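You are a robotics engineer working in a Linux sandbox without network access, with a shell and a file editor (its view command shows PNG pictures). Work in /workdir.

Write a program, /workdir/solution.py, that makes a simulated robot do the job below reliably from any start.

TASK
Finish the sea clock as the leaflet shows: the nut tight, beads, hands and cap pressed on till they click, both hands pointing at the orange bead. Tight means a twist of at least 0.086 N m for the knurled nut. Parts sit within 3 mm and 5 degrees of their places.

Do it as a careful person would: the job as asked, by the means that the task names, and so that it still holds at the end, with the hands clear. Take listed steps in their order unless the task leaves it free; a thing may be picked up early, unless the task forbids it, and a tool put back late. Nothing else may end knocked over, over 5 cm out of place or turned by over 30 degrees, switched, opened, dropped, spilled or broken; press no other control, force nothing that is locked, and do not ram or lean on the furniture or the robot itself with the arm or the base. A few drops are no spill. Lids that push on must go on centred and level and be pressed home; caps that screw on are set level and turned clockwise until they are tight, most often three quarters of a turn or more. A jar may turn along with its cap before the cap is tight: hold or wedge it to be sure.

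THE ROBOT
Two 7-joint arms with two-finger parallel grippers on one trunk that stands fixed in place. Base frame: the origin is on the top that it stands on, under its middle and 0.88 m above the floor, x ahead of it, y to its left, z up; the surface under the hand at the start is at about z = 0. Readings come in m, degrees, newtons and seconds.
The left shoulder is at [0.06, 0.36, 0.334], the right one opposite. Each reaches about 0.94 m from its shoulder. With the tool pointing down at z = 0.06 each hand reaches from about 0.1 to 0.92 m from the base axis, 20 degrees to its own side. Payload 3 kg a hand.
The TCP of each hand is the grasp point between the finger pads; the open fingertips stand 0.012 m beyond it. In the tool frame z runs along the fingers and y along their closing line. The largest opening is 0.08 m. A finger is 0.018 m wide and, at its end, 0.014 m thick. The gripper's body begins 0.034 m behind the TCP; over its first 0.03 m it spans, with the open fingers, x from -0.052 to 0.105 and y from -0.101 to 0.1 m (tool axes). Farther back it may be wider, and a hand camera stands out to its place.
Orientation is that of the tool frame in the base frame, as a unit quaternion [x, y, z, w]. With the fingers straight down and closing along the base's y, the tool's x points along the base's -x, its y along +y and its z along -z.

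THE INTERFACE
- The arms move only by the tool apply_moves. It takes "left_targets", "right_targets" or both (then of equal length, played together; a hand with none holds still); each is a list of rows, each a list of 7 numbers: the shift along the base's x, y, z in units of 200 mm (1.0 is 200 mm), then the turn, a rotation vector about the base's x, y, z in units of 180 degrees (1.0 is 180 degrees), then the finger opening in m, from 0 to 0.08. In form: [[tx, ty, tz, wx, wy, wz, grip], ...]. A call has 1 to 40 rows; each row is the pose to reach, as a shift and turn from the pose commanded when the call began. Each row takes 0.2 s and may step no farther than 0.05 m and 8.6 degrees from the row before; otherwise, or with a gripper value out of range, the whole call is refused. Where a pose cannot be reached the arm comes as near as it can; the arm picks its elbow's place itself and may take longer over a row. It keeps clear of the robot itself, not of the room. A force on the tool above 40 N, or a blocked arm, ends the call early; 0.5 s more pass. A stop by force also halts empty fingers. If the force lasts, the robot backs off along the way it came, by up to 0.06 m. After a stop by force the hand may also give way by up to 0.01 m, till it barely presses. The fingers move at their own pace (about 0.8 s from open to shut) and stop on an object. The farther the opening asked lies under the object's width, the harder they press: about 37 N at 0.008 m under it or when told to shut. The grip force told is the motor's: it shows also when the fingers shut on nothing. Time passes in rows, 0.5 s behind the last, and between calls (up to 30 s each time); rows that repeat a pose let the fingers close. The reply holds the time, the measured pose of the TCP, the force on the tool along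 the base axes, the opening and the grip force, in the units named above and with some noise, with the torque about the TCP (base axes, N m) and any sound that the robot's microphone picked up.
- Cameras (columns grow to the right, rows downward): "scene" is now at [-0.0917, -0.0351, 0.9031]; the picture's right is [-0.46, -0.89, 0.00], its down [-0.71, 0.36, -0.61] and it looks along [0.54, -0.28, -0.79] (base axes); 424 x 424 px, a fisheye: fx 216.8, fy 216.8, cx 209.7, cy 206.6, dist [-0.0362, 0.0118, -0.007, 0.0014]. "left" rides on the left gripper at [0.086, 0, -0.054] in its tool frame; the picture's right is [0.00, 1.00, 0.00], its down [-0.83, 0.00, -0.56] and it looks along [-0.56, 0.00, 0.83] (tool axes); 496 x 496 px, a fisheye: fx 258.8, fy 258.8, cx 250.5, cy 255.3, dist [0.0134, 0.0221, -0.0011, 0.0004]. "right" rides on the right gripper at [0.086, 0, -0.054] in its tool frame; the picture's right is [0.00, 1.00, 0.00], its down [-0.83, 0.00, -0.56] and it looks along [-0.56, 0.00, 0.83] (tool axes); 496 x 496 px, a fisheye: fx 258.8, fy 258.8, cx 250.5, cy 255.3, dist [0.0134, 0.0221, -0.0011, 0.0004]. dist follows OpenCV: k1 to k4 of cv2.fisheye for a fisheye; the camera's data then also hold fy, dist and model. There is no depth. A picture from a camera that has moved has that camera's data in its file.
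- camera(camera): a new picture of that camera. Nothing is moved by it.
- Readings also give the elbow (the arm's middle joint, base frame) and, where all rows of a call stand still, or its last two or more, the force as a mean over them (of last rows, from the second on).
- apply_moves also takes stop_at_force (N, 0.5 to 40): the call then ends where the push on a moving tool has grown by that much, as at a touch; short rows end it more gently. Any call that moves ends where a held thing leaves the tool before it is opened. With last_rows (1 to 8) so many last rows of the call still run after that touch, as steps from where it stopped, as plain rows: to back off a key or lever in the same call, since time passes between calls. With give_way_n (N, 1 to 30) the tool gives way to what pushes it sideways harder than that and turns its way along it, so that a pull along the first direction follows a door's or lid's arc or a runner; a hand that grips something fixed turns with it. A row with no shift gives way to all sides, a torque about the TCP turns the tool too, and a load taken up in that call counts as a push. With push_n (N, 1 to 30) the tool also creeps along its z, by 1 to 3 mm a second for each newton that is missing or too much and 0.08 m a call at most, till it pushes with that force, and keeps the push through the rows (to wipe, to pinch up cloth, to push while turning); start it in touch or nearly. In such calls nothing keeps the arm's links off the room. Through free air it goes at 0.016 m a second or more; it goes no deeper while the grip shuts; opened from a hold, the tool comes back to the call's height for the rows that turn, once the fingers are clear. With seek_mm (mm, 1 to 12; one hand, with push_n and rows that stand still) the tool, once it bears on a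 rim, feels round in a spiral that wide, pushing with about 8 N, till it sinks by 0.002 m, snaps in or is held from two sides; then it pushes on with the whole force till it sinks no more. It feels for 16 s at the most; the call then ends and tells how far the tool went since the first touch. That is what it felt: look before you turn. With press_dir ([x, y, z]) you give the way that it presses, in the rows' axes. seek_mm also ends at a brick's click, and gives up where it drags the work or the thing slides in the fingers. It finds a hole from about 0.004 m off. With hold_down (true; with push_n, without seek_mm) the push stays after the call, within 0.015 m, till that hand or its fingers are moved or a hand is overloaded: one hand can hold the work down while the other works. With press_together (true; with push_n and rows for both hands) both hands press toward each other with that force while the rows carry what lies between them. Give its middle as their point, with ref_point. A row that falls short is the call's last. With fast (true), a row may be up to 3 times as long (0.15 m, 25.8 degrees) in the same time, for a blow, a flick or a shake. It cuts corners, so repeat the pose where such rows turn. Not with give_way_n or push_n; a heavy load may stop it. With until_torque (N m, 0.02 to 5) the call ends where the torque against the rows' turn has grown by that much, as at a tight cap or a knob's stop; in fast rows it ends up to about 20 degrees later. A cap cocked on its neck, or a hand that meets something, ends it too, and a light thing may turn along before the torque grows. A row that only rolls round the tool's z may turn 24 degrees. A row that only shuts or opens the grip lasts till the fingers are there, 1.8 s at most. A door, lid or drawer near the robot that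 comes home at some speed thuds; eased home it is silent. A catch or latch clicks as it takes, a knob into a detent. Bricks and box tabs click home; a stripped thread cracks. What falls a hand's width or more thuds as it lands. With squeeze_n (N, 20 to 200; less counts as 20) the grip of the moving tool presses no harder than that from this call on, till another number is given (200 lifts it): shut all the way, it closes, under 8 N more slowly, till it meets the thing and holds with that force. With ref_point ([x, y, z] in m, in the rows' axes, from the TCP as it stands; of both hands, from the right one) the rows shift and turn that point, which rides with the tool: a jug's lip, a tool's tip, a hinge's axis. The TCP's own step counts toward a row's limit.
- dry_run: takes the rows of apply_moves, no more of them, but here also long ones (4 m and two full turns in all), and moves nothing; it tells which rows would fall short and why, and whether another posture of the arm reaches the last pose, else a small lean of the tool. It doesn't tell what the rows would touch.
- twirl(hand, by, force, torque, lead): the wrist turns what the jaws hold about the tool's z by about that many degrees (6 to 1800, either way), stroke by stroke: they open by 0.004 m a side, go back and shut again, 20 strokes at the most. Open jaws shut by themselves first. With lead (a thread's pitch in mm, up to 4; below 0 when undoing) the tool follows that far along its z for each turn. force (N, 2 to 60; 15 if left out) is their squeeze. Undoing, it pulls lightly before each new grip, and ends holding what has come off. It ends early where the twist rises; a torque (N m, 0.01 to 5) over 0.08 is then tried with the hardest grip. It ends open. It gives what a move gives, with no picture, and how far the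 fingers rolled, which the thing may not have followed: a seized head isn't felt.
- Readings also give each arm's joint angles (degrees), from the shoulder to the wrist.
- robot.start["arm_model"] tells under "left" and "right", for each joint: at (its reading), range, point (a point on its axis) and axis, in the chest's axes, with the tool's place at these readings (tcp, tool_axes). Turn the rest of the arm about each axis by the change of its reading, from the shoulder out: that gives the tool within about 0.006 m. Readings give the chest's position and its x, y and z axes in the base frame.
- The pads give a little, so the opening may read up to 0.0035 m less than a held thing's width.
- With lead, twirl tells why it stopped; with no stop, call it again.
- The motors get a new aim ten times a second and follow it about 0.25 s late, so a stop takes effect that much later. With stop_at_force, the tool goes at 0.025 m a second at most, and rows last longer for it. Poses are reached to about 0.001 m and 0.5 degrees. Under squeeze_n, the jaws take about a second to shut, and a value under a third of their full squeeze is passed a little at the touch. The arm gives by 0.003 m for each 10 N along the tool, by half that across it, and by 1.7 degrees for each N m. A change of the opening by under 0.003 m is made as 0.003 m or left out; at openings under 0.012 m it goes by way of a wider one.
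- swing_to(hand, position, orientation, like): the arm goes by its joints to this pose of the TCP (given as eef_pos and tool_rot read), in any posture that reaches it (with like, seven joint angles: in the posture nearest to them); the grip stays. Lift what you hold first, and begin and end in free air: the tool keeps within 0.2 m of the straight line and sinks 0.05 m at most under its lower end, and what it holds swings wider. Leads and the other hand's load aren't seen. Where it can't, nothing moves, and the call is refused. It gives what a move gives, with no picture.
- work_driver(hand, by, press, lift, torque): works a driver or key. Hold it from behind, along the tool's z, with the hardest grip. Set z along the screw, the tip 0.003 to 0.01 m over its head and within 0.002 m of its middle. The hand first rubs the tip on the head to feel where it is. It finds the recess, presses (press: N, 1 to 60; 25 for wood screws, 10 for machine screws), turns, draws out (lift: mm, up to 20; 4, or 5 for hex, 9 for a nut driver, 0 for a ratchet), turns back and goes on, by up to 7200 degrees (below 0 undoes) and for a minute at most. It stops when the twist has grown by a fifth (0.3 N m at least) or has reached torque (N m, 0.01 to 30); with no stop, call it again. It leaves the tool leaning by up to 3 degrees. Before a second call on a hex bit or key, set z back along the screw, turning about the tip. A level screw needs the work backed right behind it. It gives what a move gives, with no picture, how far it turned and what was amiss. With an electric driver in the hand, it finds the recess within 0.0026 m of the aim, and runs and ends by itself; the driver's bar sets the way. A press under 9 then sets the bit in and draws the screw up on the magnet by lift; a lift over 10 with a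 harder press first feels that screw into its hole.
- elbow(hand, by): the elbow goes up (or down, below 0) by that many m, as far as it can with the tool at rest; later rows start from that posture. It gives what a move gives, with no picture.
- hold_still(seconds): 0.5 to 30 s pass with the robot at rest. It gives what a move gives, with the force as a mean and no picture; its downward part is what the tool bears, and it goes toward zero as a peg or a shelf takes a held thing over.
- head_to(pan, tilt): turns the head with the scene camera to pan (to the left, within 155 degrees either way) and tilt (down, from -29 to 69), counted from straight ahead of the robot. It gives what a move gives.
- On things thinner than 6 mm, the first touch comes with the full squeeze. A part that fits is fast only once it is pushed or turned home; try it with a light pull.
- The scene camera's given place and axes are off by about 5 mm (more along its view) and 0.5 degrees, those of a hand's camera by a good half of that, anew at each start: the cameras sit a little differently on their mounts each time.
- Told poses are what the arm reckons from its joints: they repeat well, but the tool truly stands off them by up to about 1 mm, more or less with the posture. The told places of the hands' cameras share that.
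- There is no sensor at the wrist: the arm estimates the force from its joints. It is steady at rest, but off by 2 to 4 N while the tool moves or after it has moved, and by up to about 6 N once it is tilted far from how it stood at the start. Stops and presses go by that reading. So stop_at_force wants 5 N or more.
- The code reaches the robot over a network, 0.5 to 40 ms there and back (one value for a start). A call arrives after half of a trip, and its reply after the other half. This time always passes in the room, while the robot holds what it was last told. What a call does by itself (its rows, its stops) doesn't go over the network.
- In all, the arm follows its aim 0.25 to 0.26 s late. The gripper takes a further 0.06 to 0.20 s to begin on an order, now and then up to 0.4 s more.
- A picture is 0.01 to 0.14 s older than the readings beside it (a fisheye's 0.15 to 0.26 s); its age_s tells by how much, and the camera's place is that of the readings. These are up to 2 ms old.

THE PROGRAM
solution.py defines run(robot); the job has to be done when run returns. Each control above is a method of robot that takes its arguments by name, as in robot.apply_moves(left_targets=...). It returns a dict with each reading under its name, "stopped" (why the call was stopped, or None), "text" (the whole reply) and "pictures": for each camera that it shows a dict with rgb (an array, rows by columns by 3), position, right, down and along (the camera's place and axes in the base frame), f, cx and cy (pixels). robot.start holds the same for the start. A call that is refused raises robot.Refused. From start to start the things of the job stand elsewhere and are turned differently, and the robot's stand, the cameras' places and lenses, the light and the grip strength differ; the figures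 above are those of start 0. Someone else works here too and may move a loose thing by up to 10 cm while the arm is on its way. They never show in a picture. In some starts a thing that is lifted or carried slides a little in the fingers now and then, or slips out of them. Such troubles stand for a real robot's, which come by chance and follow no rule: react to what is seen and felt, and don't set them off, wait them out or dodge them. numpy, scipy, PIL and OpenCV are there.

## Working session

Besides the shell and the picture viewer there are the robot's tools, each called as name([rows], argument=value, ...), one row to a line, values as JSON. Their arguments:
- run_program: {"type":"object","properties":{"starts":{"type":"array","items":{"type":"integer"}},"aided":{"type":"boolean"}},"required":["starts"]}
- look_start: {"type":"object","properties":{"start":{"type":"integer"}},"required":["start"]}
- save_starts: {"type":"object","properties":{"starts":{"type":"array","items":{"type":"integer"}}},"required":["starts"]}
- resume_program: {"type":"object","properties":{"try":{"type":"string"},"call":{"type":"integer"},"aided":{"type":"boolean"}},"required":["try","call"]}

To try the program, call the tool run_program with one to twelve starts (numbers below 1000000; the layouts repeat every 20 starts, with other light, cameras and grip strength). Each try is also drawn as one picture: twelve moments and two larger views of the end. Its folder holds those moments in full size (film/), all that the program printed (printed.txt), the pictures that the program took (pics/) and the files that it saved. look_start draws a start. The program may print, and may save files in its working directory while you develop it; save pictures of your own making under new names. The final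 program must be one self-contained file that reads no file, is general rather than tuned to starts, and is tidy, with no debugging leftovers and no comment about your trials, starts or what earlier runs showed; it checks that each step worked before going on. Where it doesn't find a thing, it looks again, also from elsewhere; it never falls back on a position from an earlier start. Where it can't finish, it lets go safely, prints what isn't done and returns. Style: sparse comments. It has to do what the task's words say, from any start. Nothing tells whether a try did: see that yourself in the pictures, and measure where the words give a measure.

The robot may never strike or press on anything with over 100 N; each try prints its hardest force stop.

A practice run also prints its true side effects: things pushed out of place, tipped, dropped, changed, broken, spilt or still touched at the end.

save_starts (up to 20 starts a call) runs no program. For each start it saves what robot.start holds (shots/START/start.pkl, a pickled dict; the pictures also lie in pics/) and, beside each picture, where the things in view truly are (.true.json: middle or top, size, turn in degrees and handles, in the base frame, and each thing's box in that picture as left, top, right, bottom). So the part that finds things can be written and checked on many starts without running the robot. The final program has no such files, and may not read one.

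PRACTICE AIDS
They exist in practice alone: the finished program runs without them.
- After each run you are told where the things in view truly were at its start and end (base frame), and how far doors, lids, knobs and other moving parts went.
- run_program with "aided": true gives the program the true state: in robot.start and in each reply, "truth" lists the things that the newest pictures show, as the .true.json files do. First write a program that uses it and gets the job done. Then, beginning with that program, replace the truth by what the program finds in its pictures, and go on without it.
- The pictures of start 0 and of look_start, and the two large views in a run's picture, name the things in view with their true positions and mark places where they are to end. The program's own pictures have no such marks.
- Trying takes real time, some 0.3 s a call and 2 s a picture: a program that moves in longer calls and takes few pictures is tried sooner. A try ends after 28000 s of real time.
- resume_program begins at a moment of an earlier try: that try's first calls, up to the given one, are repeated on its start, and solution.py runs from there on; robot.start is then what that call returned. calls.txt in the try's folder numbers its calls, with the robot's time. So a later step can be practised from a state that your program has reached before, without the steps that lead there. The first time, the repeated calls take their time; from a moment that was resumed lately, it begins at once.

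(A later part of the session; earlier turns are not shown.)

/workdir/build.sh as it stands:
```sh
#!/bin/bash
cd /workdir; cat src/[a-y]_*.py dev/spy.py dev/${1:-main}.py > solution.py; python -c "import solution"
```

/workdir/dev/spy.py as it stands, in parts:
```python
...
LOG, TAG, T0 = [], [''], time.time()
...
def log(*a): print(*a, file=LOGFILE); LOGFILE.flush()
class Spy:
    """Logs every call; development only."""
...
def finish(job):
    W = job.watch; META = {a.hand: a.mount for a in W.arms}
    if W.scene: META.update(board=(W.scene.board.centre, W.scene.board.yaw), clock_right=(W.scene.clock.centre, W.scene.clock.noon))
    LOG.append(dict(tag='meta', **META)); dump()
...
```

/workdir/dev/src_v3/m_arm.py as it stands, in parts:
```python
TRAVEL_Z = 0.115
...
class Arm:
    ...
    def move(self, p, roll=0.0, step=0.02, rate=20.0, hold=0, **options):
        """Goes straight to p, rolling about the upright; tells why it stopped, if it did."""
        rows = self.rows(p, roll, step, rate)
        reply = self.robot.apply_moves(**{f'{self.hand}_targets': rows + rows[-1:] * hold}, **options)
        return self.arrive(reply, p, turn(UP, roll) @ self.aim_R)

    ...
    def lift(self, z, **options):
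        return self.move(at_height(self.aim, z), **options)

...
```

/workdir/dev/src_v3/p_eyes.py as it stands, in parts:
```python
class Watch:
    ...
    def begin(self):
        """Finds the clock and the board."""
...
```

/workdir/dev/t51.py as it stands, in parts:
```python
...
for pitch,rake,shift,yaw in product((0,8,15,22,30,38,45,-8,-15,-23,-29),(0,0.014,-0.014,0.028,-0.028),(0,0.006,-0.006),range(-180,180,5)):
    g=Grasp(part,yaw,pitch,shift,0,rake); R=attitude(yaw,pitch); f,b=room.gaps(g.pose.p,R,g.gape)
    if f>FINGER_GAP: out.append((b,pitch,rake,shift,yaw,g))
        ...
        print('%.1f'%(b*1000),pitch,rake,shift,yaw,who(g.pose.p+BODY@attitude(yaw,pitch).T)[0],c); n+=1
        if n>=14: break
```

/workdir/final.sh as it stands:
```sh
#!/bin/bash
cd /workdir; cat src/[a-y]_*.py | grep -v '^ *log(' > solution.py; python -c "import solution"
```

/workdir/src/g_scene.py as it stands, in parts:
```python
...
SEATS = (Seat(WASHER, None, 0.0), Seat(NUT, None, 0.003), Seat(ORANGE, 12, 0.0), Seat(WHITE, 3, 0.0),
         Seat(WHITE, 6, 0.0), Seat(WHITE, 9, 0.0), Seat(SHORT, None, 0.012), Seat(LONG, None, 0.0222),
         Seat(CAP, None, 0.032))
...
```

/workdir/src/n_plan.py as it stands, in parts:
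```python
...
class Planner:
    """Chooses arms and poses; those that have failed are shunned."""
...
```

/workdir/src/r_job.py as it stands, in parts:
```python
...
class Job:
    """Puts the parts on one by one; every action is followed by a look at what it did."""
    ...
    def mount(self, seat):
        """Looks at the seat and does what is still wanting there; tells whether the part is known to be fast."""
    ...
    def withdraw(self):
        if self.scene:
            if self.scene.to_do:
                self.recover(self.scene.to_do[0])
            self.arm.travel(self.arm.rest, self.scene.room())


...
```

View /tmp/a.png

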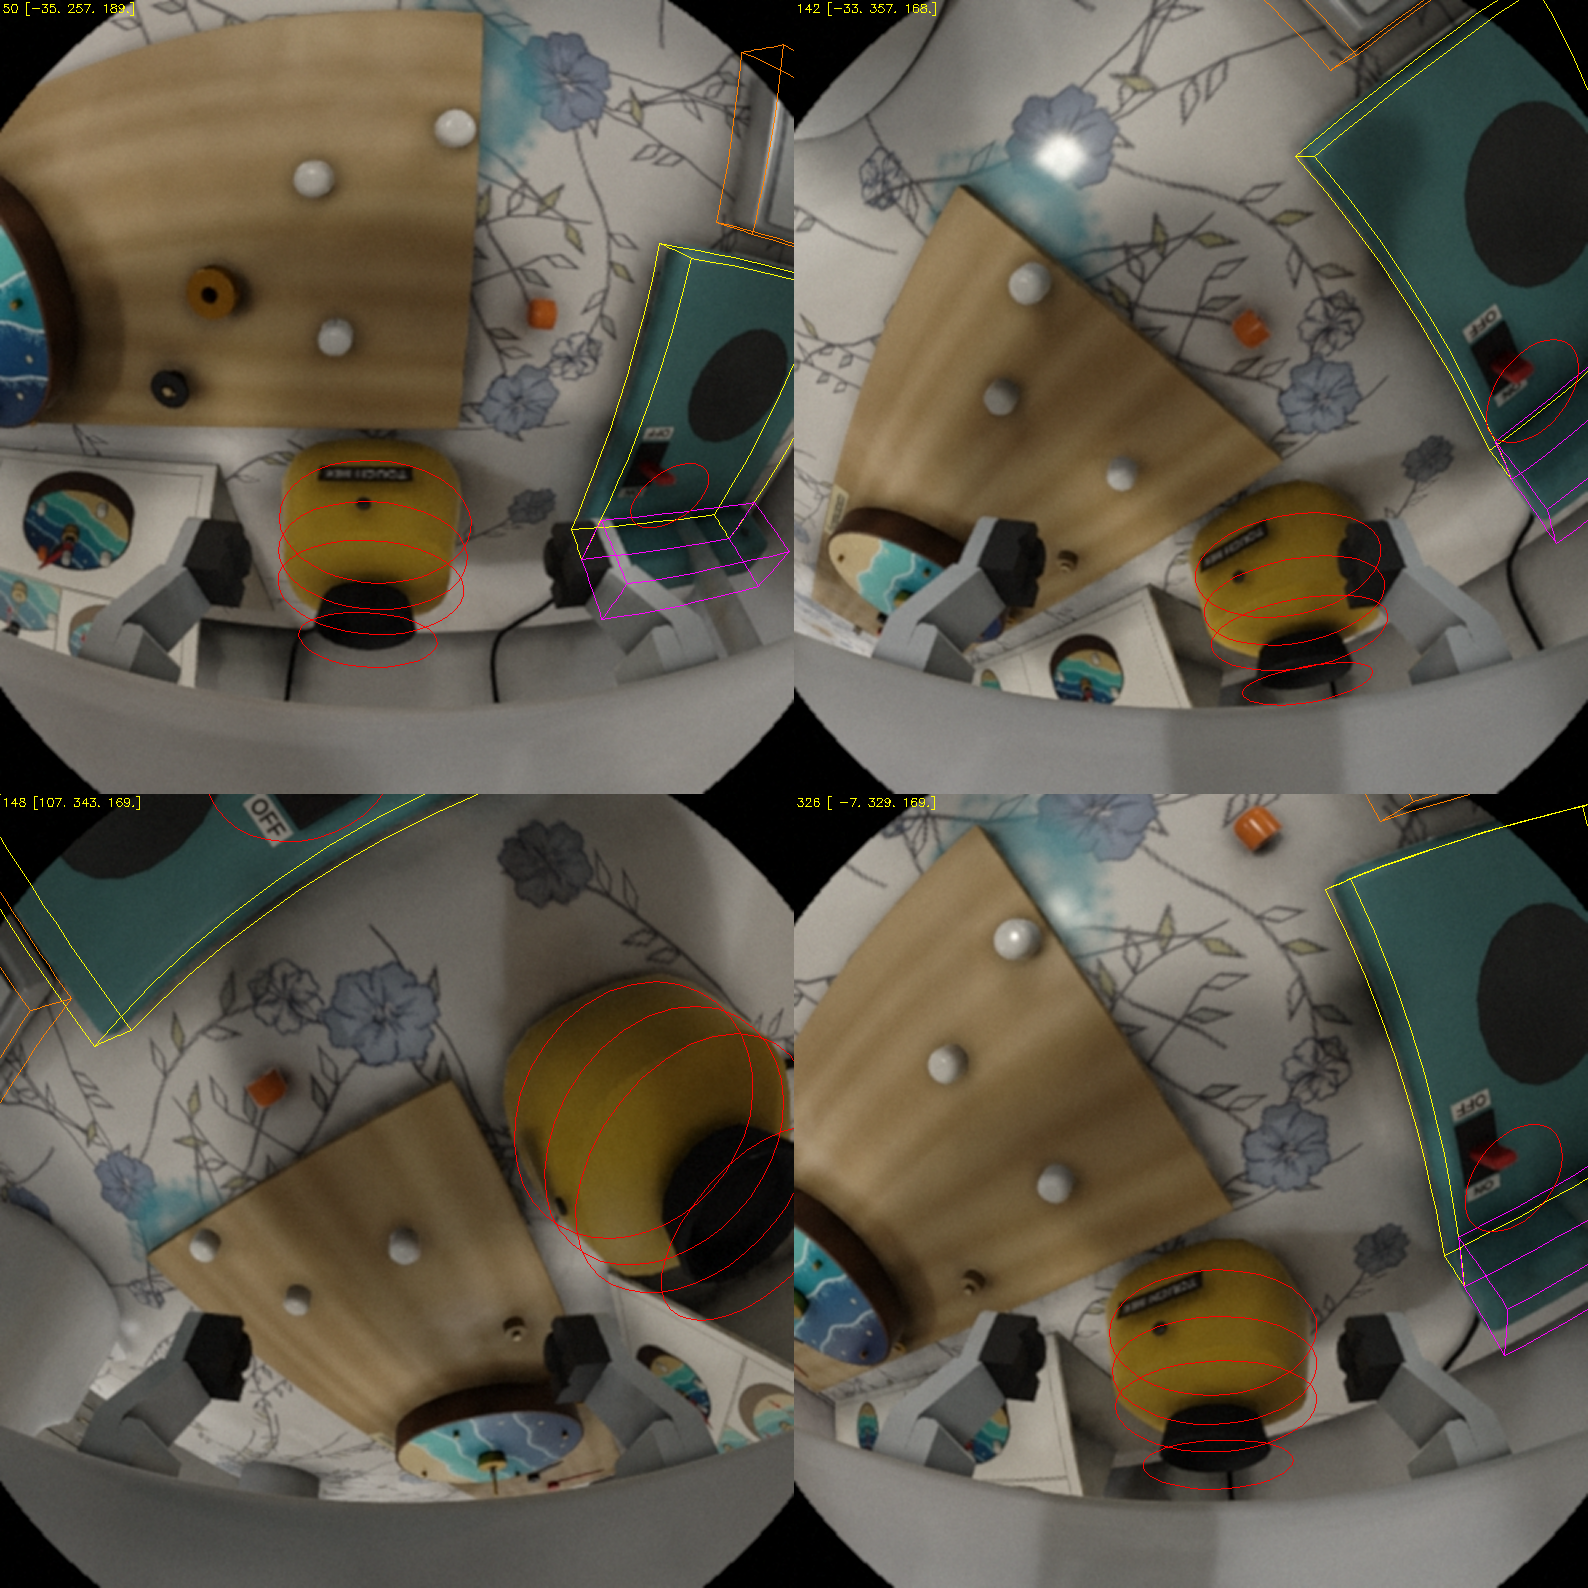

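```bash
cd /workdir && grep -l 'arm_model' dev/ex*.py | head; cat > dev/exD.py <<'E'
def run(robot):
    job = Job(Spy(robot))
    try:
        for arm in job.watch.arms:
            if arm.aim[2] < TRAVEL_Z - 0.002: arm.lift(TRAVEL_Z)
        a = job.watch.arms[0]
        a.move(np.array([0.3, 0.2, 0.15]))
        job.watch.park = lambda arm: None
        job.scene = job.watch.begin(); job.planner = Planner(job.watch)
        job.scene.to_do = job.scene.to_do[2:]
        seat = SEATS[2]
        log('=========', seat); print(job.mount(seat))
        job.withdraw()
    except Failed as e:
        print(e)
    finally:
        finish(job); log('END', time.process_time(), time.time() - T0)
E
./build.sh exD; grep -m3 'swing l' runs/042_start51/log.txt | cut -c1-120; grep 'swing l' runs/042_start51/log.txt | awk -F'#' '{split($2,a," "); if (a[1]<134) print}' | tail -1 | cut -c1-120
```

```text
dev/exA.py
   #5 swing l t7/6 [299.7, 359.7, 619.7] yaw -0.1 pitch 0.0 F [-1.8, 0.7, -1.4] Tz -0.11 w 80.1  
   #189 swing l t447/672 [410.5, 147.7, 402.1] yaw -1.0 pitch 0.2 F [-0.4, 1.4, -1.3] Tz -0.21 w 80.1  
   #190 swing l t448/673 [249.2, 1.4, 164.8] yaw -2.1 pitch 0.1 F [0.2, 1.5, -0.7] Tz -0.12 w 80.1  
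   #5 swing l t7/6 [299.7, 359.7, 619.7] yaw -0.1 pitch 0.0 F [-1.8, 0.7, -1.4] Tz -0.11 w 80.1  
```

resume_program(try="062_start412", call=150, aided=true)

```text
start 412: the program ran to its end; ended at 630 s after 133 calls; force stops 0; side effects: none; picture: runs/064_start412/film.png
truly, at the start (base frame, m): clock face middle [0.289, 0.04, 0.041], turned -90.0 degrees; washer middle [0.353, 0.175, 0.019], turned -90.0 degrees; knurled nut middle [0.303, 0.211, 0.014], turned 101.0 degrees; short hand middle [0.297, -0.123, 0.014], turned -66.0 degrees; long hand middle [0.321, -0.198, 0.014], turned -102.0 degrees; spindle cap middle [0.261, -0.247, 0.015], turned -171.0 degrees; orange hour bead middle [0.317, 0.365, 0.007], turned -2.0 degrees; white hour bead middle [0.328, 0.268, 0.015], turned -178.0 degrees; white hour bead middle [0.236, 0.319, 0.015], turned 125.0 degrees; white hour bead middle [0.256, 0.263, 0.015], turned -126.0 degrees; resin stirrer head middle [0.396, 0.5, 0.299], slid to 0.0 (shut 0.0, open 0.11); sea clock leaflet middle [0.511, -0.031, 0.133], turned -91.0 degrees; paint shaker plug middle [0.673, 0.2, 0.24], turned -90.0 degrees; resin stirrer plug middle [0.673, 0.4, 0.24], turned -90.0 degrees; resin stirrer middle [0.383, 0.5, 0.185], turned -90.0 degrees; resin stirrer power switch middle [0.399, 0.448, 0.035], turned to -0.0 degrees (shut 0.0, open 40.0)
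truly, at the end (base frame, m): clock face middle [0.284, 0.041, 0.041], turned -92.0 degrees; washer middle [0.284, 0.041, 0.036], turned -115.0 degrees; knurled nut middle [0.284, 0.041, 0.042], turned 81.0 degrees; short hand middle [0.298, -0.123, 0.014], turned -66.0 degrees; long hand middle [0.322, -0.198, 0.014], turned -102.0 degrees; orange hour bead middle [0.35, 0.038, 0.041], turned -84.0 degrees; white hour bead middle [0.328, 0.268, 0.015], turned -178.0 degrees; white hour bead middle [0.236, 0.319, 0.015], turned 125.0 degrees; white hour bead middle [0.256, 0.263, 0.015], turned -126.0 degrees; ink bottle middle [0.565, -0.347, 0.578], turned -108.0 degrees; ink bottle middle [0.567, -0.395, 0.578], turned -112.0 degrees; ink bottle middle [0.568, -0.3, 0.578], turned -110.0 degrees; ink bottle middle [0.566, -0.443, 0.578], turned -91.0 degrees; ink bottle middle [0.569, -0.254, 0.578], turned -58.0 degrees; ink bottle middle [0.567, -0.202, 0.578], turned -100.0 degrees; resin stirrer head middle [0.396, 0.5, 0.299], slid to 0.0 (shut 0.0, open 0.11)
truly, parts that move: resin stirrer head slides from 0 (shut) to 110 (open) mm: 0 at the start, 0 to 0 on the way, 0 at the end; resin stirrer power switch turns from 0 (shut) to 40 (open) degrees: -0 at the start, -0 to -0 on the way, -0 at the end; paint shaker rubber cup slides from 0 (shut) to 4 (open) mm: -0 at the start, -0 to -0 on the way, -0 at the end; ultraviolet lamp tray slides from 0 (shut) to 130 (open) mm: 0 at the start, 0 to 0 on the way, 0 at the end; ultraviolet lamp start button slides from 0 (shut) to 3 (open) mm: -0 at the start, -0 to -0 on the way, -0 at the end; resin stirrer paddle turns from 0 (shut) to 360 (open) degrees: 0 at the start, 0 to 0 on the way, 0 at the end
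True
```

```bash
cd /workdir; grep -n 'SETBACK\|PICK\|=====\|SEAT\|NEAR\|INSPECT' runs/064_start412/log.txt | cut -c1-200; grep -A14 -m1 '^PICK' runs/064_start412/log.txt | cut -c1-170; tail -12 solution.py
```

```text
21:========= orange bead at 12 o'clock
73:INSPECT orange bead [246. 411.   8.] 0.84 -> orange bead 0.74 [246.3, 411.2, 7.9] T90 az -165
74:PICK right orange bead 0.74 [246.3, 411.2, 7.9] T90 az -165 [249.3 385.2  15.9] (-2.842170943040401e-14, 15) END [243.4 186.6  25.4] (-135, 15)
81:NEAR 0.56 [-1.1 -0.2 -0. ] [0.5 1.  0. ]
103:INSPECT orange bead [246. 189.  17.] 2.00 -> orange bead 0.77 [244.8, 189.4, 16.9] T90 az 45
104:PICK right orange bead 0.77 [244.8, 189.4, 16.9] T90 az 45 [244.8 189.4  24.9] (-135.0, -15) END [270.4 193.6  24.8] (45, 45)
111:NEAR 0.72 [-0.9 -0.7  0. ] [0.3 1.  0. ]
125:INSPECT orange bead [266. 189.  21.] 2.00 -> orange bead 0.84 [270.5, 193.0, 15.2] T0
126:PICK right orange bead 0.84 [270.5, 193.0, 15.2] T0 [270.5 193.   24.5] (45.0, 0) END [349.9  42.6  50.8] (-15, 0)
131:NEAR 0.89 [-1.2  0.2  0. ] [0.5 1.  0. ]
153:SEAT orange bead at 12 o'clock 0.93 0.1
PICK right orange bead 0.74 [246.3, 411.2, 7.9] T90 az -165 [249.3 385.2  15.9] (-2.842170943040401e-14, 15) END [243.4 186.6  25.4] (-135, 15)
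   #54 swing r t496/755 [305.5, 238.9, 159.9] yaw -90.2 pitch 0.0 F [1.8, 0.4, -0.7] Tz 0.2 w 79.7  
   #55 swing r t499/758 [297.7, 298.7, 147.7] yaw -181.1 pitch -4.5 F [0.7, -1.7, 0.3] Tz -0.14 w 79.7  
   #56 swing r t502/760 [278.1, 348.3, 131.9] yaw 88.8 pitch 0.3 F [1.5, -1.2, 0.4] Tz 0.01 w 79.7  
   #57 swing r t504/762 [250.1, 385.3, 115.1] yaw -0.1 pitch 14.9 F [1.2, -1.0, 0.2] Tz 0.2 w 79.7  
   #59 apply r t506/763 [249.3, 385.0, 51.3] yaw -0.0 pitch 14.9 F [2.1, -1.1, 0.4] Tz 0.23 w 79.7  
   #60 camera r 24 
NEAR 0.56 [-1.1 -0.2 -0. ] [0.5 1.  0. ]
   #61 apply r t507/765 [248.5, 385.2, 44.6] yaw -0.0 pitch 14.9 F [1.5, 0.8, 0.7] Tz 0.37 w 79.7  
   #62 apply r t510/767 [248.8, 385.0, 15.6] yaw -0.0 pitch 14.9 F [1.6, 0.3, -0.4] Tz 0.09 w 79.7 {'stop_at_force': 7} 
   #63 apply r t511/769 [248.8, 385.2, 16.2] yaw -0.0 pitch 14.9 F [1.4, -0.1, -0.2] Tz 0.05 w 13.8 {'squeeze_n': 60} 
   #64 apply r t514/772 [248.8, 385.1, 115.5] yaw -0.0 pitch 14.9 F [1.6, 0.1, -0.1] Tz 0.1 w 13.8  
   #65 swing r t517/777 [285.0, 307.0, 112.1] yaw -252.1 pitch -1.3 F [2.1, -0.3, -1.2] Tz 0.16 w 13.8  
   #66 swing r t520/781 [243.6, 186.6, 114.9] yaw -135.0 pitch 14.8 F [1.0, -2.0, -1.1] Tz 0.18 w 13.8  
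   #68 apply r t521/783 [243.1, 186.9, 41.3] yaw -135.0 pitch 14.8 F [1.2, -0.5, -0.9] Tz 0.03 w 13.8  
        a = job.watch.arms[0]
        a.move(np.array([0.3, 0.2, 0.15]))
        job.watch.park = lambda arm: None
        job.scene = job.watch.begin(); job.planner = Planner(job.watch)
        job.scene.to_do = job.scene.to_do[2:]
        seat = SEATS[2]
        log('=========', seat); print(job.mount(seat))
        job.withdraw()
    except Failed as e:
        print(e)
    finally:
        finish(job); log('END', time.process_time(), time.time() - T0)
```

resume_program(try="042_start51", call=133, aided=true)

```text
start 51: the program ran to its end; ended at 1390 s after 385 calls; force stops 0; side effects: none; picture: runs/065_start51/film.png
truly, at the start (base frame, m): clock face middle [0.249, 0.002, 0.041], turned -83.0 degrees; washer middle [0.353, 0.125, 0.019], turned -90.0 degrees; knurled nut middle [0.297, 0.125, 0.014], turned -90.0 degrees; short hand middle [0.19, -0.143, 0.018], turned -108.0 degrees; long hand middle [0.319, -0.191, 0.014], turned 38.0 degrees; spindle cap middle [0.21, -0.226, 0.015], turned -72.0 degrees; orange hour bead middle [0.36, 0.293, 0.007], turned 164.0 degrees; white hour bead middle [0.347, 0.165, 0.015], turned 33.0 degrees; white hour bead middle [0.225, 0.222, 0.015], turned -169.0 degrees; white hour bead middle [0.259, 0.206, 0.015], turned 37.0 degrees; resin stirrer head middle [0.396, 0.45, 0.299], slid to 0.0 (shut 0.0, open 0.11); resin stirrer paddle middle [0.348, 0.45, 0.184], turned to 0.0 degrees (shut 0.0, open 360.0); sea clock leaflet middle [0.505, -0.081, 0.133], turned -90.0 degrees; resin stirrer plug middle [0.673, 0.35, 0.24], turned -90.0 degrees; ink bottle middle [0.567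, -0.252, 0.578], turned -100.0 degrees; paint shaker rubber cup middle [0.453, 0.23, 0.082], slid to -0.0 (shut 0.0, open 0.004)
truly, at the end (base frame, m): clock face middle [0.248, 0.001, 0.041], turned -83.0 degrees; washer middle [0.248, 0.001, 0.036], turned -95.0 degrees; knurled nut middle [0.248, 0.001, 0.042], turned -109.0 degrees; short hand middle [0.189, -0.143, 0.017], turned -109.0 degrees; long hand middle [0.319, -0.191, 0.014], turned 38.0 degrees; spindle cap middle [0.21, -0.226, 0.015], turned -72.0 degrees; orange hour bead middle [0.446, 0.331, 0.007], turned 34.0 degrees; white hour bead middle [0.347, 0.165, 0.015], turned 33.0 degrees; white hour bead middle [0.225, 0.222, 0.015], turned -169.0 degrees; white hour bead middle [0.259, 0.206, 0.015], turned 37.0 degrees; paint shaker rubber cup middle [0.453, 0.23, 0.082], slid to -0.0 (shut 0.0, open 0.004); paint shaker middle [0.453, 0.23, 0.035], turned -90.0 degrees; resin stirrer power switch middle [0.399, 0.398, 0.035], turned to -0.0 degrees (shut 0.0, open 40.0); resin stirrer paddle middle [0.348, 0.45, 0.184], turned to 0.0 degrees (shut 0.0, open 360.0); resin stirrer middle [0.383, 0.45, 0.185], turned -90.0 degrees; resin stirrer head middle [0.396, 0.45, 0.299], slid to 0.0 (shut 0.0, open 0.11)
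truly, parts that move: resin stirrer head slides from 0 (shut) to 110 (open) mm: 0 at the start, 0 to 0 on the way, 0 at the end; resin stirrer paddle turns from 0 (shut) to 360 (open) degrees: 0 at the start, 0 to 0 on the way, 0 at the end; paint shaker rubber cup slides from 0 (shut) to 4 (open) mm: -0 at the start, -0 to -0 on the way, -0 at the end; resin stirrer power switch turns from 0 (shut) to 40 (open) degrees: -0 at the start, -0 to -0 on the way, -0 at the end; resin bench first stack first drawer slides from 0 (shut) to 380 (open) mm: 0 at the start, 0 to 0 on the way, 0 at the end; ultraviolet lamp tray slides from 0 (shut) to 130 (open) mm: 0 at the start, 0 to 0 on the way, 0 at the end; ultraviolet lamp start button slides from 0 (shut) to 3 (open) mm: -0 at the start, -0 to -0 on the way, -0 at the end
orange bead at 12 o'clock: no arm can take it where it lies
orange bead at 12 o'clock: no arm can take it where it lies
orange bead at 12 o'clock: no arm can take it where it lies
orange bead at 12 o'clock: no arm can take it where it lies
orange bead at 12 o'clock: no arm can take it where it lies
orange bead at 12 o'clock: no arm can take it where it lies
orange bead at 12 o'clock: no arm can take it where it lies
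orange bead at 12 o'clock: no arm can take it where it lies
orange bead at 12 o'clock: no arm can take it where it lies
orange bead at 12 o'clock: no arm can take it where it lies
orange bead at 12 o'clock: no arm can take it where it lies
orange bead at 12 o'clock: no arm can take it where it lies
orange bead at 12 o'clock: no arm can take it where it lies
orange bead at 12 o'clock: no arm can take it where it lies
orange bead at 12 o'clock: no arm can take it where it lies
orange bead at 12 o'clock: no arm can take it where it lies
orange bead at 12 o'clock: no arm can take it where it lies
orange bead at 12 o'clock: no arm can take it where it lies
orange bead at 12 o'clock: no arm can take it where it lies
orange bead at 12 o'clock: no arm can take it where it lies
it would not go on
```

```bash
cd /workdir && grep -m3 'INSPECT' runs/065_start51/log.txt | cut -c1-160; export OMP_NUM_THREADS=1; sed -i 's/if n>=14: break/if n>=10: break/' dev/t51.py; python dev/t51.py 11 0.162 0.341; sed -n 1,24p src/e_room.py
```

```text
INSPECT orange bead [446. 332.   8.] 0.64 -> orange bead 0.67 [445.3, 331.0, 6.2] T0
INSPECT orange bead [445. 331.   6.] 0.48 -> orange bead 0.72 [445.6, 330.5, 7.9] T90 az -59
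INSPECT orange bead [446. 330.   8.] 0.48 -> orange bead 0.69 [445.4, 331.1, 6.2] T0
-0.5 -8 0.028 -0.006 70 P-3  r18 l-62
-0.5 -8 0.028 -0.006 65 P-3  r19 l-66
-1.3 -15 0.028 0 70 P-4  r26 l-42
-1.6 -8 0.028 0 70 B3  r16 l-67
-1.7 -8 0.014 -0.006 60 P-1  r10 l-64
-1.8 -15 0.028 0.006 70 P-4  r24 l-48
-1.9 -8 0.014 -0.006 65 P-3  r10 l-61
-2.2 0 0.028 -0.006 70 B3  r7 l-50
-2.9 -8 0.028 -0.006 60 B4  r19 l-70
-3.2 -8 0.028 0 65 B3  r16 l-71


BOARD_Z, BOARD_HALF = 0.009, np.array([0.1, 0.29])
BASES = np.array([[0.06, 0.36, 0.0], [0.06, -0.36, 0.0]])

# Room left to the things round the board, in its axes.
# Boxes: x from, x to, y from, y to, height, rise along x. Posts: x, y, radius, height.
BENCH_BOXES = np.array([
    [0.105, 1.0, -0.30, 0.19, 0.01, 1.45],
    [-0.008, 1.0, 0.386, 1.0, 0.028, 0.0],
    [-0.115, 1.0, 0.42, 1.0, 0.028, 0.0],
    [0.16, 1.0, 0.386, 1.0, 0.078, 0.0],
    [0.02, 1.0, 0.415, 1.0, 0.4, 0.0],
    [0.035, 1.0, -1.0, -0.295, 0.105, 0.0],
    [-0.005, 1.0, -1.0, -0.35, 0.05, 0.0],
    [0.21, 1.0, -1.0, 0.2, 1.0, 0.0],
    [0.3, 1.0, -1.0, 1.0, 1.0, 0.0],
    [-0.28, 1.0, 0.59, 1.0, 1.0, 0.0],
])
BENCH_POSTS = (
    (0.168, 0.24, 0.06, 0.025), (0.168, 0.24, 0.055, 0.05), (0.168, 0.24, 0.051, 0.071), (0.168, 0.24, 0.035, 0.1),
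    (0.114, 0.405, 0.025, 0.055),
)
```

```bash
cd /workdir && sed 's/g=Grasp(part,yaw,pitch,shift,0,rake)/g=Grasp(part,yaw,pitch,shift,float(os.environ["FL"]),rake)/; s/if n>=10: break/if n>=6: break/' dev/t51.py > dev/t53.py; export OMP_NUM_THREADS=1; (for a in "0.162 0.341" "0.175 0.341"; do FL=0.009 python dev/t53.py 11 $a; echo; done > /tmp/d1.txt &  for a in "0.162 0.341" "0.162 0.355"; do FL=0.005 python dev/t53.py 11 $a; echo; done > /tmp/d2.txt; wait); cat /tmp/d1.txt; echo ----; cat /tmp/d2.txt
```

```text
2.4 -8 0.028 -0.006 70 P-3  r18 l-62
0.2 -8 0.014 -0.006 60 B3  r10 l-64
0.2 0 -0.014 -0.006 55 P-3  r-23 l-37
0.1 -8 0.014 -0.006 65 P-3  r10 l-61
-0.1 -15 0.028 -0.006 70 P-4  r28 l-36
-0.2 -8 0.028 -0.006 65 B3  r19 l-66

-2.1 -15 0.028 -0.006 65 P-4  r18 l-42
-2.4 0 -0.014 -0.006 50 P-2  r-33 l-36
-3.2 -8 0 -0.006 50 B4  r-9 l-60
-3.4 -8 0.028 -0.006 65 B3  r7 l-66
-3.6 0 -0.028 0 40 B4  r-40 l-31
-3.9 0 0 -0.006 55 B4  r-25 l-43

----
2.4 -8 0.028 -0.006 70 P-3  r18 l-62
0.2 -8 0.014 -0.006 60 B3  r10 l-64
-0.2 -8 0.028 -0.006 65 B3  r19 l-66
-0.4 -15 0.028 -0.006 70 P-3  r28 l-36
-0.7 -15 0.028 -0.006 65 P-2  r29 l-42
-1.2 -8 0 -0.006 55 P-3  r1 l-58

-3.8 -8 0.028 -0.006 75 B3  r16 l-71
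-3.8 0 0.028 -0.006 80 P-3  r6 l-58
-3.8 0 -0.028 -0.006 55 P-3  r-26 l-43
-4.1 -15 -0.014 -0.006 50 P-2  r3 -
-4.1 15 0.014 0.006 -130 P-2  r3 l-44
-4.2 30 -0.028 0.006 -105 P-2  r14 l12
```

```bash
cd /workdir && diff -r dev/src_v3 src; ./final.sh && cp solution.py dev/final_v4.py && md5sum solution.py && grep -c 'log(' solution.py; awk 'length>130' solution.py | head; python -m pyflakes solution.py 2>/dev/null | head
```

```text
diff -r dev/src_v3/e_room.py src/e_room.py
10,11c10,13
<     [-0.13, 1.0, 0.37, 1.0, 0.028, 0.0],
<     [0.02, 1.0, 0.41, 1.0, 0.4, 0.0],
---
>     [-0.008, 1.0, 0.386, 1.0, 0.028, 0.0],
>     [-0.115, 1.0, 0.42, 1.0, 0.028, 0.0],
>     [0.16, 1.0, 0.386, 1.0, 0.078, 0.0],
>     [0.02, 1.0, 0.415, 1.0, 0.4, 0.0],
14c16,17
<     [0.21, 1.0, -1.0, 1.0, 1.0, 0.0],
---
>     [0.21, 1.0, -1.0, 0.2, 1.0, 0.0],
>     [0.3, 1.0, -1.0, 1.0, 1.0, 0.0],
diff -r dev/src_v3/g_scene.py src/g_scene.py
129c129
<         cloth = self.board.centre + grid([-0.025, 0, 0], 0.225, 0.4, 0.001) @ self.board.axes.T
---
>         cloth = self.board.centre + grid([-0.025, 0, 0], 0.225, 0.42, 0.001) @ self.board.axes.T
diff -r dev/src_v3/n_plan.py src/n_plan.py
7c7,9
< FINGER_GAP, BODY_GAP = 0.0008, 0.004
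---
> # In a tight corner the hand may stand off the part along its closing line, and a finger draws the part in.
> RAKES = (0.0, 0.014, -0.014, 0.028, -0.028)
> FINGER_GAP, BODY_GAP, TIGHT_GAP = 0.0008, 0.004, 0.002
22c24
<     """A way to take a part from above; shift moves the fingers along their width."""
---
>     """A way to take a part from above; shift moves the fingers along their width, rake along their closing line."""
24c26
<     def __init__(self, part, yaw, pitch, shift=0.0, floor=0.0):
---
>     def __init__(self, part, yaw, pitch, shift=0.0, floor=0.0, rake=0.0):
29c31,33
<         self.pose = Pose(at_height(part.centre, z) + shift * heading(yaw), yaw, pitch)
---
>         p = at_height(part.centre, z) + shift * heading(yaw)
>         self.hold, self.gape = part.centre - p, min(self.opening + 2 * abs(rake), 0.08)
>         self.pose = Pose(p + np.sign(rake) * (self.gape - self.opening) / 2 * heading(yaw + 90), yaw, pitch)
36c40
<         return Pose(centre + self.turned(yaw, pitch) @ (self.pose.p - self.part.centre), yaw, pitch)
---
>         return Pose(centre - self.turned(yaw, pitch) @ self.hold, yaw, pitch)
40c44
<         return arm.aim + arm.aim_R @ attitude(*self.pose[1:]).T @ (self.part.centre - self.pose.p)
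---
>         return arm.aim + arm.aim_R @ attitude(*self.pose[1:]).T @ self.hold
55c59
<     def fits(self, arm, pose, room, opening):
---
>     def fits(self, arm, pose, room, opening, tight=False):
58c62
<                 and arm.can_be(pose, room, opening, FINGER_GAP, BODY_GAP))
---
>                 and arm.can_be(pose, room, opening, FINGER_GAP, TIGHT_GAP if tight else BODY_GAP))
60c64
<     def grasps(self, part, pitches):
---
>     def grasps(self, part, pitches, tight=False):
67,70c71,75
<         for roll, pitch, shift, floor in product(rolls, pitches, shifts, floors):
<             grasp = Grasp(part, base + roll, pitch, shift, floor)
<             finger_gap, body_gap = room.gaps(grasp.pose.p, attitude(base + roll, pitch), grasp.opening)
<             if finger_gap > FINGER_GAP and body_gap > BODY_GAP:
---
>         for roll, pitch, shift, floor, rake in product(rolls, pitches, shifts, floors, RAKES if tight else [0.0]):
>             grasp = Grasp(part, base + roll, pitch, shift, floor, rake)
>             finger_gap, body_gap = np.min([room.gaps(grasp.pose.p, attitude(base + roll, pitch), width)
>                                            for width in np.arange(grasp.gape, grasp.opening - 1e-6, -0.02)], axis=0)
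>             if finger_gap > FINGER_GAP and body_gap > (TIGHT_GAP if tight else BODY_GAP):
73c78
<                 cost += max(floor - part.ground, 0) / 0.002
---
>                 cost += max(floor - part.ground, 0) / 0.002 + abs(rake) / 0.02
149c154
<     def to_board(self, part, seat):
---
>     def to_board(self, part, seat, tight=False):
153c158
<                    for cost, grasp in self.grasps(part, PITCHES) for pitch in PITCHES]
---
>                    for cost, grasp in self.grasps(part, PITCHES + (-8, 22, 38) * tight, tight) for pitch in PITCHES]
158c163
<                     able[arm, grasp] = self.fits(arm, grasp.pose, room, grasp.opening)
---
>                     able[arm, grasp] = self.fits(arm, grasp.pose, room, grasp.gape, tight)
diff -r dev/src_v3/r_job.py src/r_job.py
13c13
<         self.brought, self.missed, self.unheard = False, [], []
---
>         self.missed, self.unheard = [], []
32c32
<         arm.open(grasp.opening)
---
>         arm.open(grasp.gape)
46c46
<         arm.move(p + 0.017 * UP)
---
>         arm.move(p + 0.028 * UP)
71c71
<         centre = end.p + grasp.turned(*end[1:]) @ (grasp.part.centre - grasp.pose.p)
---
>         centre = end.p + grasp.turned(*end[1:]) @ grasp.hold
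84c84
<             plan = self.planner.to_board(part, seat)
---
>             plan = self.planner.to_board(part, seat) or self.planner.to_board(part, seat, tight=True)
97d96
<         self.brought = True
236,238c235,236
<         fast = upset = self.brought = False
<         presses = 0
<         for _ in range(20):
---
>         fast, upset, presses = False, False, 0
>         for attempt in range(20):
243c241
<                 rise, off = self.look_at_seat(seat) if self.brought else (None, 0.0)
---
>                 rise, off = self.look_at_seat(seat) if attempt else (None, 0.0)
245c243
<                     fast, self.brought, presses = seat.kind is WASHER, False, 0
---
>                     fast, presses = seat.kind is WASHER, 0
6d4e2d757ddf2fba5daaddc731266e73  solution.py
3
```

```bash
cd /workdir && grep -n 'log(' solution.py | cut -c1-120
```

```text
76:    logs = np.log(rgb + 8)
136:                value = np.log(rgb.max(-1) + 8)
701:            light = blur(np.log(view.sample(points).mean(-1) + 8), 0.9)
```

run_program(starts=[500,501,502,505,506,508,510,511,512,513,516,519])

```text
start 500: the program ran to its end; ended at 813 s after 466 calls; force stops 0; side effects: none; picture: runs/066_start500/film.png
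truly, at the start (base frame, m): clock face middle [0.269, 0.004, 0.041], turned 94.0 degrees; washer middle [0.353, 0.125, 0.019], turned -90.0 degrees; knurled nut middle [0.297, 0.125, 0.014], turned -90.0 degrees; short hand middle [0.219, -0.153, 0.014], turned 10.0 degrees; long hand middle [0.278, -0.203, 0.014], turned -169.0 degrees; spindle cap middle [0.245, -0.267, 0.015], turned -25.0 degrees; orange hour bead middle [0.351, 0.289, 0.009], turned 3.0 degrees; white hour bead middle [0.361, 0.162, 0.015], turned 25.0 degrees; white hour bead middle [0.2, 0.234, 0.015], turned 41.0 degrees; white hour bead middle [0.213, 0.196, 0.015], turned 82.0 degrees; resin stirrer head middle [0.396, 0.45, 0.299], slid to 0.0 (shut 0.0, open 0.11); resin stirrer paddle middle [0.348, 0.45, 0.184], turned to 0.0 degrees (shut 0.0, open 360.0); paint shaker rubber cup middle [0.453, 0.23, 0.082], slid to -0.0 (shut 0.0, open 0.004); resin stirrer plug middle [0.673, 0.35, 0.24], turned -90.0 degrees; sea clock leaflet middle [0.515, -0.078, 0.133], turned -91.0 degrees; resin stirrer power switch middle [0.399, 0.398, 0.035], turned to -0.0 degrees (shut 0.0, open 40.0)
truly, at the end (base frame, m): clock face middle [0.266, 0.008, 0.041], turned 95.0 degrees; knurled nut middle [0.266, 0.008, 0.042], turned -138.0 degrees; short hand middle [0.248, 0.006, 0.052], turned 96.0 degrees; long hand middle [0.236, 0.006, 0.062], turned 95.0 degrees; spindle cap middle [0.266, 0.008, 0.073], turned -15.0 degrees; orange hour bead middle [0.201, 0.003, 0.041], turned 120.0 degrees; white hour bead middle [0.332, 0.014, 0.041], turned 54.0 degrees; white hour bead middle [0.272, -0.057, 0.041], turned -125.0 degrees; white hour bead middle [0.261, 0.074, 0.041], turned -86.0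 degrees; ink bottle middle [0.565, -0.397, 0.578], turned -108.0 degrees; ink bottle middle [0.568, -0.35, 0.578], turned -110.0 degrees; ink bottle middle [0.569, -0.303, 0.578], turned -58.0 degrees; ink bottle middle [0.567, -0.445, 0.578], turned -112.0 degrees; ink bottle middle [0.567, -0.252, 0.578], turned -100.0 degrees; resin stirrer head middle [0.396, 0.45, 0.299], slid to 0.0 (shut 0.0, open 0.11); resin stirrer paddle middle [0.348, 0.45, 0.184], turned to 0.0 degrees (shut 0.0, open 360.0)
truly, parts that move: resin stirrer head slides from 0 (shut) to 110 (open) mm: 0 at the start, 0 to 0 on the way, 0 at the end; resin stirrer paddle turns from 0 (shut) to 360 (open) degrees: 0 at the start, 0 to 0 on the way, 0 at the end; paint shaker rubber cup slides from 0 (shut) to 4 (open) mm: -0 at the start, -0 to -0 on the way, -0 at the end; resin stirrer power switch turns from 0 (shut) to 40 (open) degrees: -0 at the start, -0 to -0 on the way, -0 at the end; resin bench first stack first drawer slides from 0 (shut) to 380 (open) mm: 0 at the start, 0 to 0 on the way, 0 at the end; ultraviolet lamp tray slides from 0 (shut) to 130 (open) mm: 0 at the start, 0 to 0 on the way, 0 at the end; ultraviolet lamp start button slides from 0 (shut) to 3 (open) mm: -0 at the start, -0 to -0 on the way, -0 at the end
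white bead at 3 o'clock: it is no longer there
short hand: it is no longer there
The clock is finished.

start 501: the program ran to its end; ended at 848 s after 482 calls; force stops 0; side effects: none; picture: runs/066_start501/film.png
truly, at the start (base frame, m): clock face middle [0.271, -0.011, 0.041], turned 28.0 degrees; washer middle [0.353, 0.125, 0.019], turned -90.0 degrees; knurled nut middle [0.297, 0.125, 0.014], turned -90.0 degrees; short hand middle [0.177, -0.164, 0.014], turned 103.0 degrees; long hand middle [0.33, -0.234, 0.014], turned -78.0 degrees; spindle cap middle [0.267, -0.292, 0.015], turned 45.0 degrees; orange hour bead middle [0.297, 0.306, 0.006], turned 15.0 degrees; white hour bead middle [0.372, 0.192, 0.015], turned 66.0 degrees; white hour bead middle [0.21, 0.228, 0.015], turned 102.0 degrees; white hour bead middle [0.204, 0.181, 0.015], turned -165.0 degrees; resin stirrer head middle [0.396, 0.45, 0.299], slid to 0.0 (shut 0.0, open 0.11); resin stirrer paddle middle [0.348, 0.45, 0.184], turned to 0.0 degrees (shut 0.0, open 360.0); sea clock leaflet middle [0.515, -0.077, 0.133], turned -88.0 degrees; paint shaker rubber cup middle [0.453, 0.23, 0.082], slid to -0.0 (shut 0.0, open 0.004); resin stirrer plug middle [0.673, 0.35, 0.24], turned -90.0 degrees; ink bottle middle [0.567, -0.252, 0.578], turned -100.0 degrees
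truly, at the end (base frame, m): clock face middle [0.266, -0.007, 0.041], turned 18.0 degrees; knurled nut middle [0.266, -0.007, 0.042], turned -72.0 degrees; short hand middle [0.261, 0.012, 0.052], turned 17.0 degrees; long hand middle [0.257, 0.023, 0.062], turned 18.0 degrees; spindle cap middle [0.266, -0.007, 0.073], turned 105.0 degrees; orange hour bead middle [0.246, 0.056, 0.041], turned 107.0 degrees; white hour bead middle [0.287, -0.069, 0.041], turned -12.0 degrees; white hour bead middle [0.204, -0.027, 0.041], turned -32.0 degrees; white hour bead middle [0.329, 0.014, 0.041], turned -149.0 degrees; ink bottle middle [0.565, -0.397, 0.578], turned -108.0 degrees; ink bottle middle [0.568, -0.35, 0.578], turned -110.0 degrees; ink bottle middle [0.569, -0.304, 0.578], turned -58.0 degrees; ink bottle middle [0.567, -0.445, 0.578], turned -112.0 degrees; ink bottle middle [0.567, -0.252, 0.578], turned -100.0 degrees; resin stirrer head middle [0.396, 0.45, 0.299], slid to 0.0 (shut 0.0, open 0.11); resin stirrer paddle middle [0.348, 0.45, 0.184], turned to 0.0 degrees (shut 0.0, open 360.0)
truly, parts that move: resin stirrer head slides from 0 (shut) to 110 (open) mm: 0 at the start, 0 to 0 on the way, 0 at the end; resin stirrer paddle turns from 0 (shut) to 360 (open) degrees: 0 at the start, 0 to 0 on the way, 0 at the end; paint shaker rubber cup slides from 0 (shut) to 4 (open) mm: -0 at the start, -0 to -0 on the way, -0 at the end; resin bench first stack first drawer slides from 0 (shut) to 380 (open) mm: 0 at the start, 0 to 0 on the way, 0 at the end; ultraviolet lamp tray slides from 0 (shut) to 130 (open) mm: 0 at the start, 0 to 0 on the way, 0 at the end; ultraviolet lamp start button slides from 0 (shut) to 3 (open) mm: -0 at the start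, -0 to -0 on the way, -0 at the end; resin stirrer power switch turns from 0 (shut) to 40 (open) degrees: -0 at the start, -0 to -0 on the way, -0 at the end
The clock is finished.

start 502: the program ran to its end; ended at 667 s after 365 calls; force stops 0; side effects: none; picture: runs/066_start502/film.png
truly, at the start (base frame, m): clock face middle [0.246, 0.01, 0.041], turned 5.0 degrees; washer middle [0.353, 0.125, 0.019], turned -90.0 degrees; knurled nut middle [0.297, 0.125, 0.014], turned -90.0 degrees; short hand middle [0.244, -0.147, 0.014], turned -13.0 degrees; long hand middle [0.328, -0.195, 0.014], turned -90.0 degrees; spindle cap middle [0.264, -0.297, 0.015], turned 116.0 degrees; orange hour bead middle [0.367, 0.29, 0.006], turned 178.0 degrees; white hour bead middle [0.359, 0.169, 0.015], turned 75.0 degrees; white hour bead middle [0.236, 0.216, 0.015], turned 95.0 degrees; white hour bead middle [0.201, 0.144, 0.015], turned 64.0 degrees; resin stirrer head middle [0.396, 0.45, 0.299], slid to 0.0 (shut 0.0, open 0.11); resin stirrer paddle middle [0.348, 0.45, 0.184], turned to 0.0 degrees (shut 0.0, open 360.0); paint shaker rubber cup middle [0.453, 0.23, 0.082], slid to -0.0 (shut 0.0, open 0.004); sea clock leaflet middle [0.51, -0.064, 0.133], turned -91.0 degrees; paint shaker middle [0.453, 0.23, 0.035], turned -90.0 degrees; resin stirrer power switch middle [0.399, 0.398, 0.035], turned to -0.0 degrees (shut 0.0, open 40.0)
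truly, at the end (base frame, m): clock face middle [0.246, 0.007, 0.041], turned 3.0 degrees; knurled nut middle [0.246, 0.007, 0.042], turned -109.0 degrees; short hand middle [0.245, 0.026, 0.052], turned 2.0 degrees; long hand middle [0.244, 0.038, 0.062], turned 3.0 degrees; spindle cap middle [0.246, 0.007, 0.073], turned 160.0 degrees; orange hour bead middle [0.243, 0.073, 0.041], turned -166.0 degrees; white hour bead middle [0.249, -0.059, 0.041], turned -43.0 degrees; white hour bead middle [0.312, 0.01, 0.041], turned 108.0 degrees; white hour bead middle [0.18, 0.003, 0.041], turned -39.0 degrees; ink bottle middle [0.565, -0.397, 0.578], turned -108.0 degrees; ink bottle middle [0.568, -0.35, 0.578], turned -110.0 degrees; ink bottle middle [0.569, -0.303, 0.578], turned -58.0 degrees; ink bottle middle [0.567, -0.445, 0.578], turned -112.0 degrees; ink bottle middle [0.567, -0.252, 0.578], turned -100.0 degrees; resin stirrer head middle [0.396, 0.45, 0.299], slid to 0.0 (shut 0.0, open 0.11); resin stirrer paddle middle [0.348, 0.45, 0.184], turned to 0.0 degrees (shut 0.0, open 360.0)
truly, parts that move: resin stirrer head slides from 0 (shut) to 110 (open) mm: 0 at the start, 0 to 0 on the way, 0 at the end; resin stirrer paddle turns from 0 (shut) to 360 (open) degrees: 0 at the start, 0 to 0 on the way, 0 at the end; paint shaker rubber cup slides from 0 (shut) to 4 (open) mm: -0 at the start, -0 to -0 on the way, -0 at the end; resin stirrer power switch turns from 0 (shut) to 40 (open) degrees: -0 at the start, -0 to -0 on the way, -0 at the end; resin bench first stack first drawer slides from 0 (shut) to 380 (open) mm: 0 at the start, 0 to 0 on the way, 0 at the end; ultraviolet lamp tray slides from 0 (shut) to 130 (open) mm: 0 at the start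, 0 to 0 on the way, 0 at the end; ultraviolet lamp start button slides from 0 (shut) to 3 (open) mm: -0 at the start, -0 to -0 on the way, -0 at the end
The clock is finished.

start 505: the program ran to its end; ended at 702 s after 406 calls; force stops 0; side effects: none; picture: runs/066_start505/film.png
truly, at the start (base frame, m): clock face middle [0.237, 0.003, 0.041], turned -97.0 degrees; washer middle [0.347, 0.131, 0.019], turned -90.0 degrees; knurled nut middle [0.307, 0.134, 0.014], turned 170.0 degrees; short hand middle [0.276, -0.128, 0.014], turned -90.0 degrees; long hand middle [0.32, -0.189, 0.014], turned -90.0 degrees; spindle cap middle [0.236, -0.291, 0.015], turned -19.0 degrees; orange hour bead middle [0.348, 0.251, 0.015], turned -90.0 degrees; white hour bead middle [0.334, 0.207, 0.015], turned 72.0 degrees; white hour bead middle [0.228, 0.24, 0.015], turned -166.0 degrees; white hour bead middle [0.196, 0.164, 0.015], turned 159.0 degrees; resin stirrer head middle [0.396, 0.45, 0.299], slid to 0.0 (shut 0.0, open 0.11); sea clock leaflet middle [0.522, -0.076, 0.133], turned -94.0 degrees; resin stirrer plug middle [0.673, 0.35, 0.24], turned -90.0 degrees; resin stirrer paddle middle [0.348, 0.45, 0.184], turned to 0.0 degrees (shut 0.0, open 360.0); paint shaker plug middle [0.673, 0.15, 0.24], turned -90.0 degrees; paint shaker rubber cup middle [0.453, 0.23, 0.082], slid to -0.0 (shut 0.0, open 0.004)
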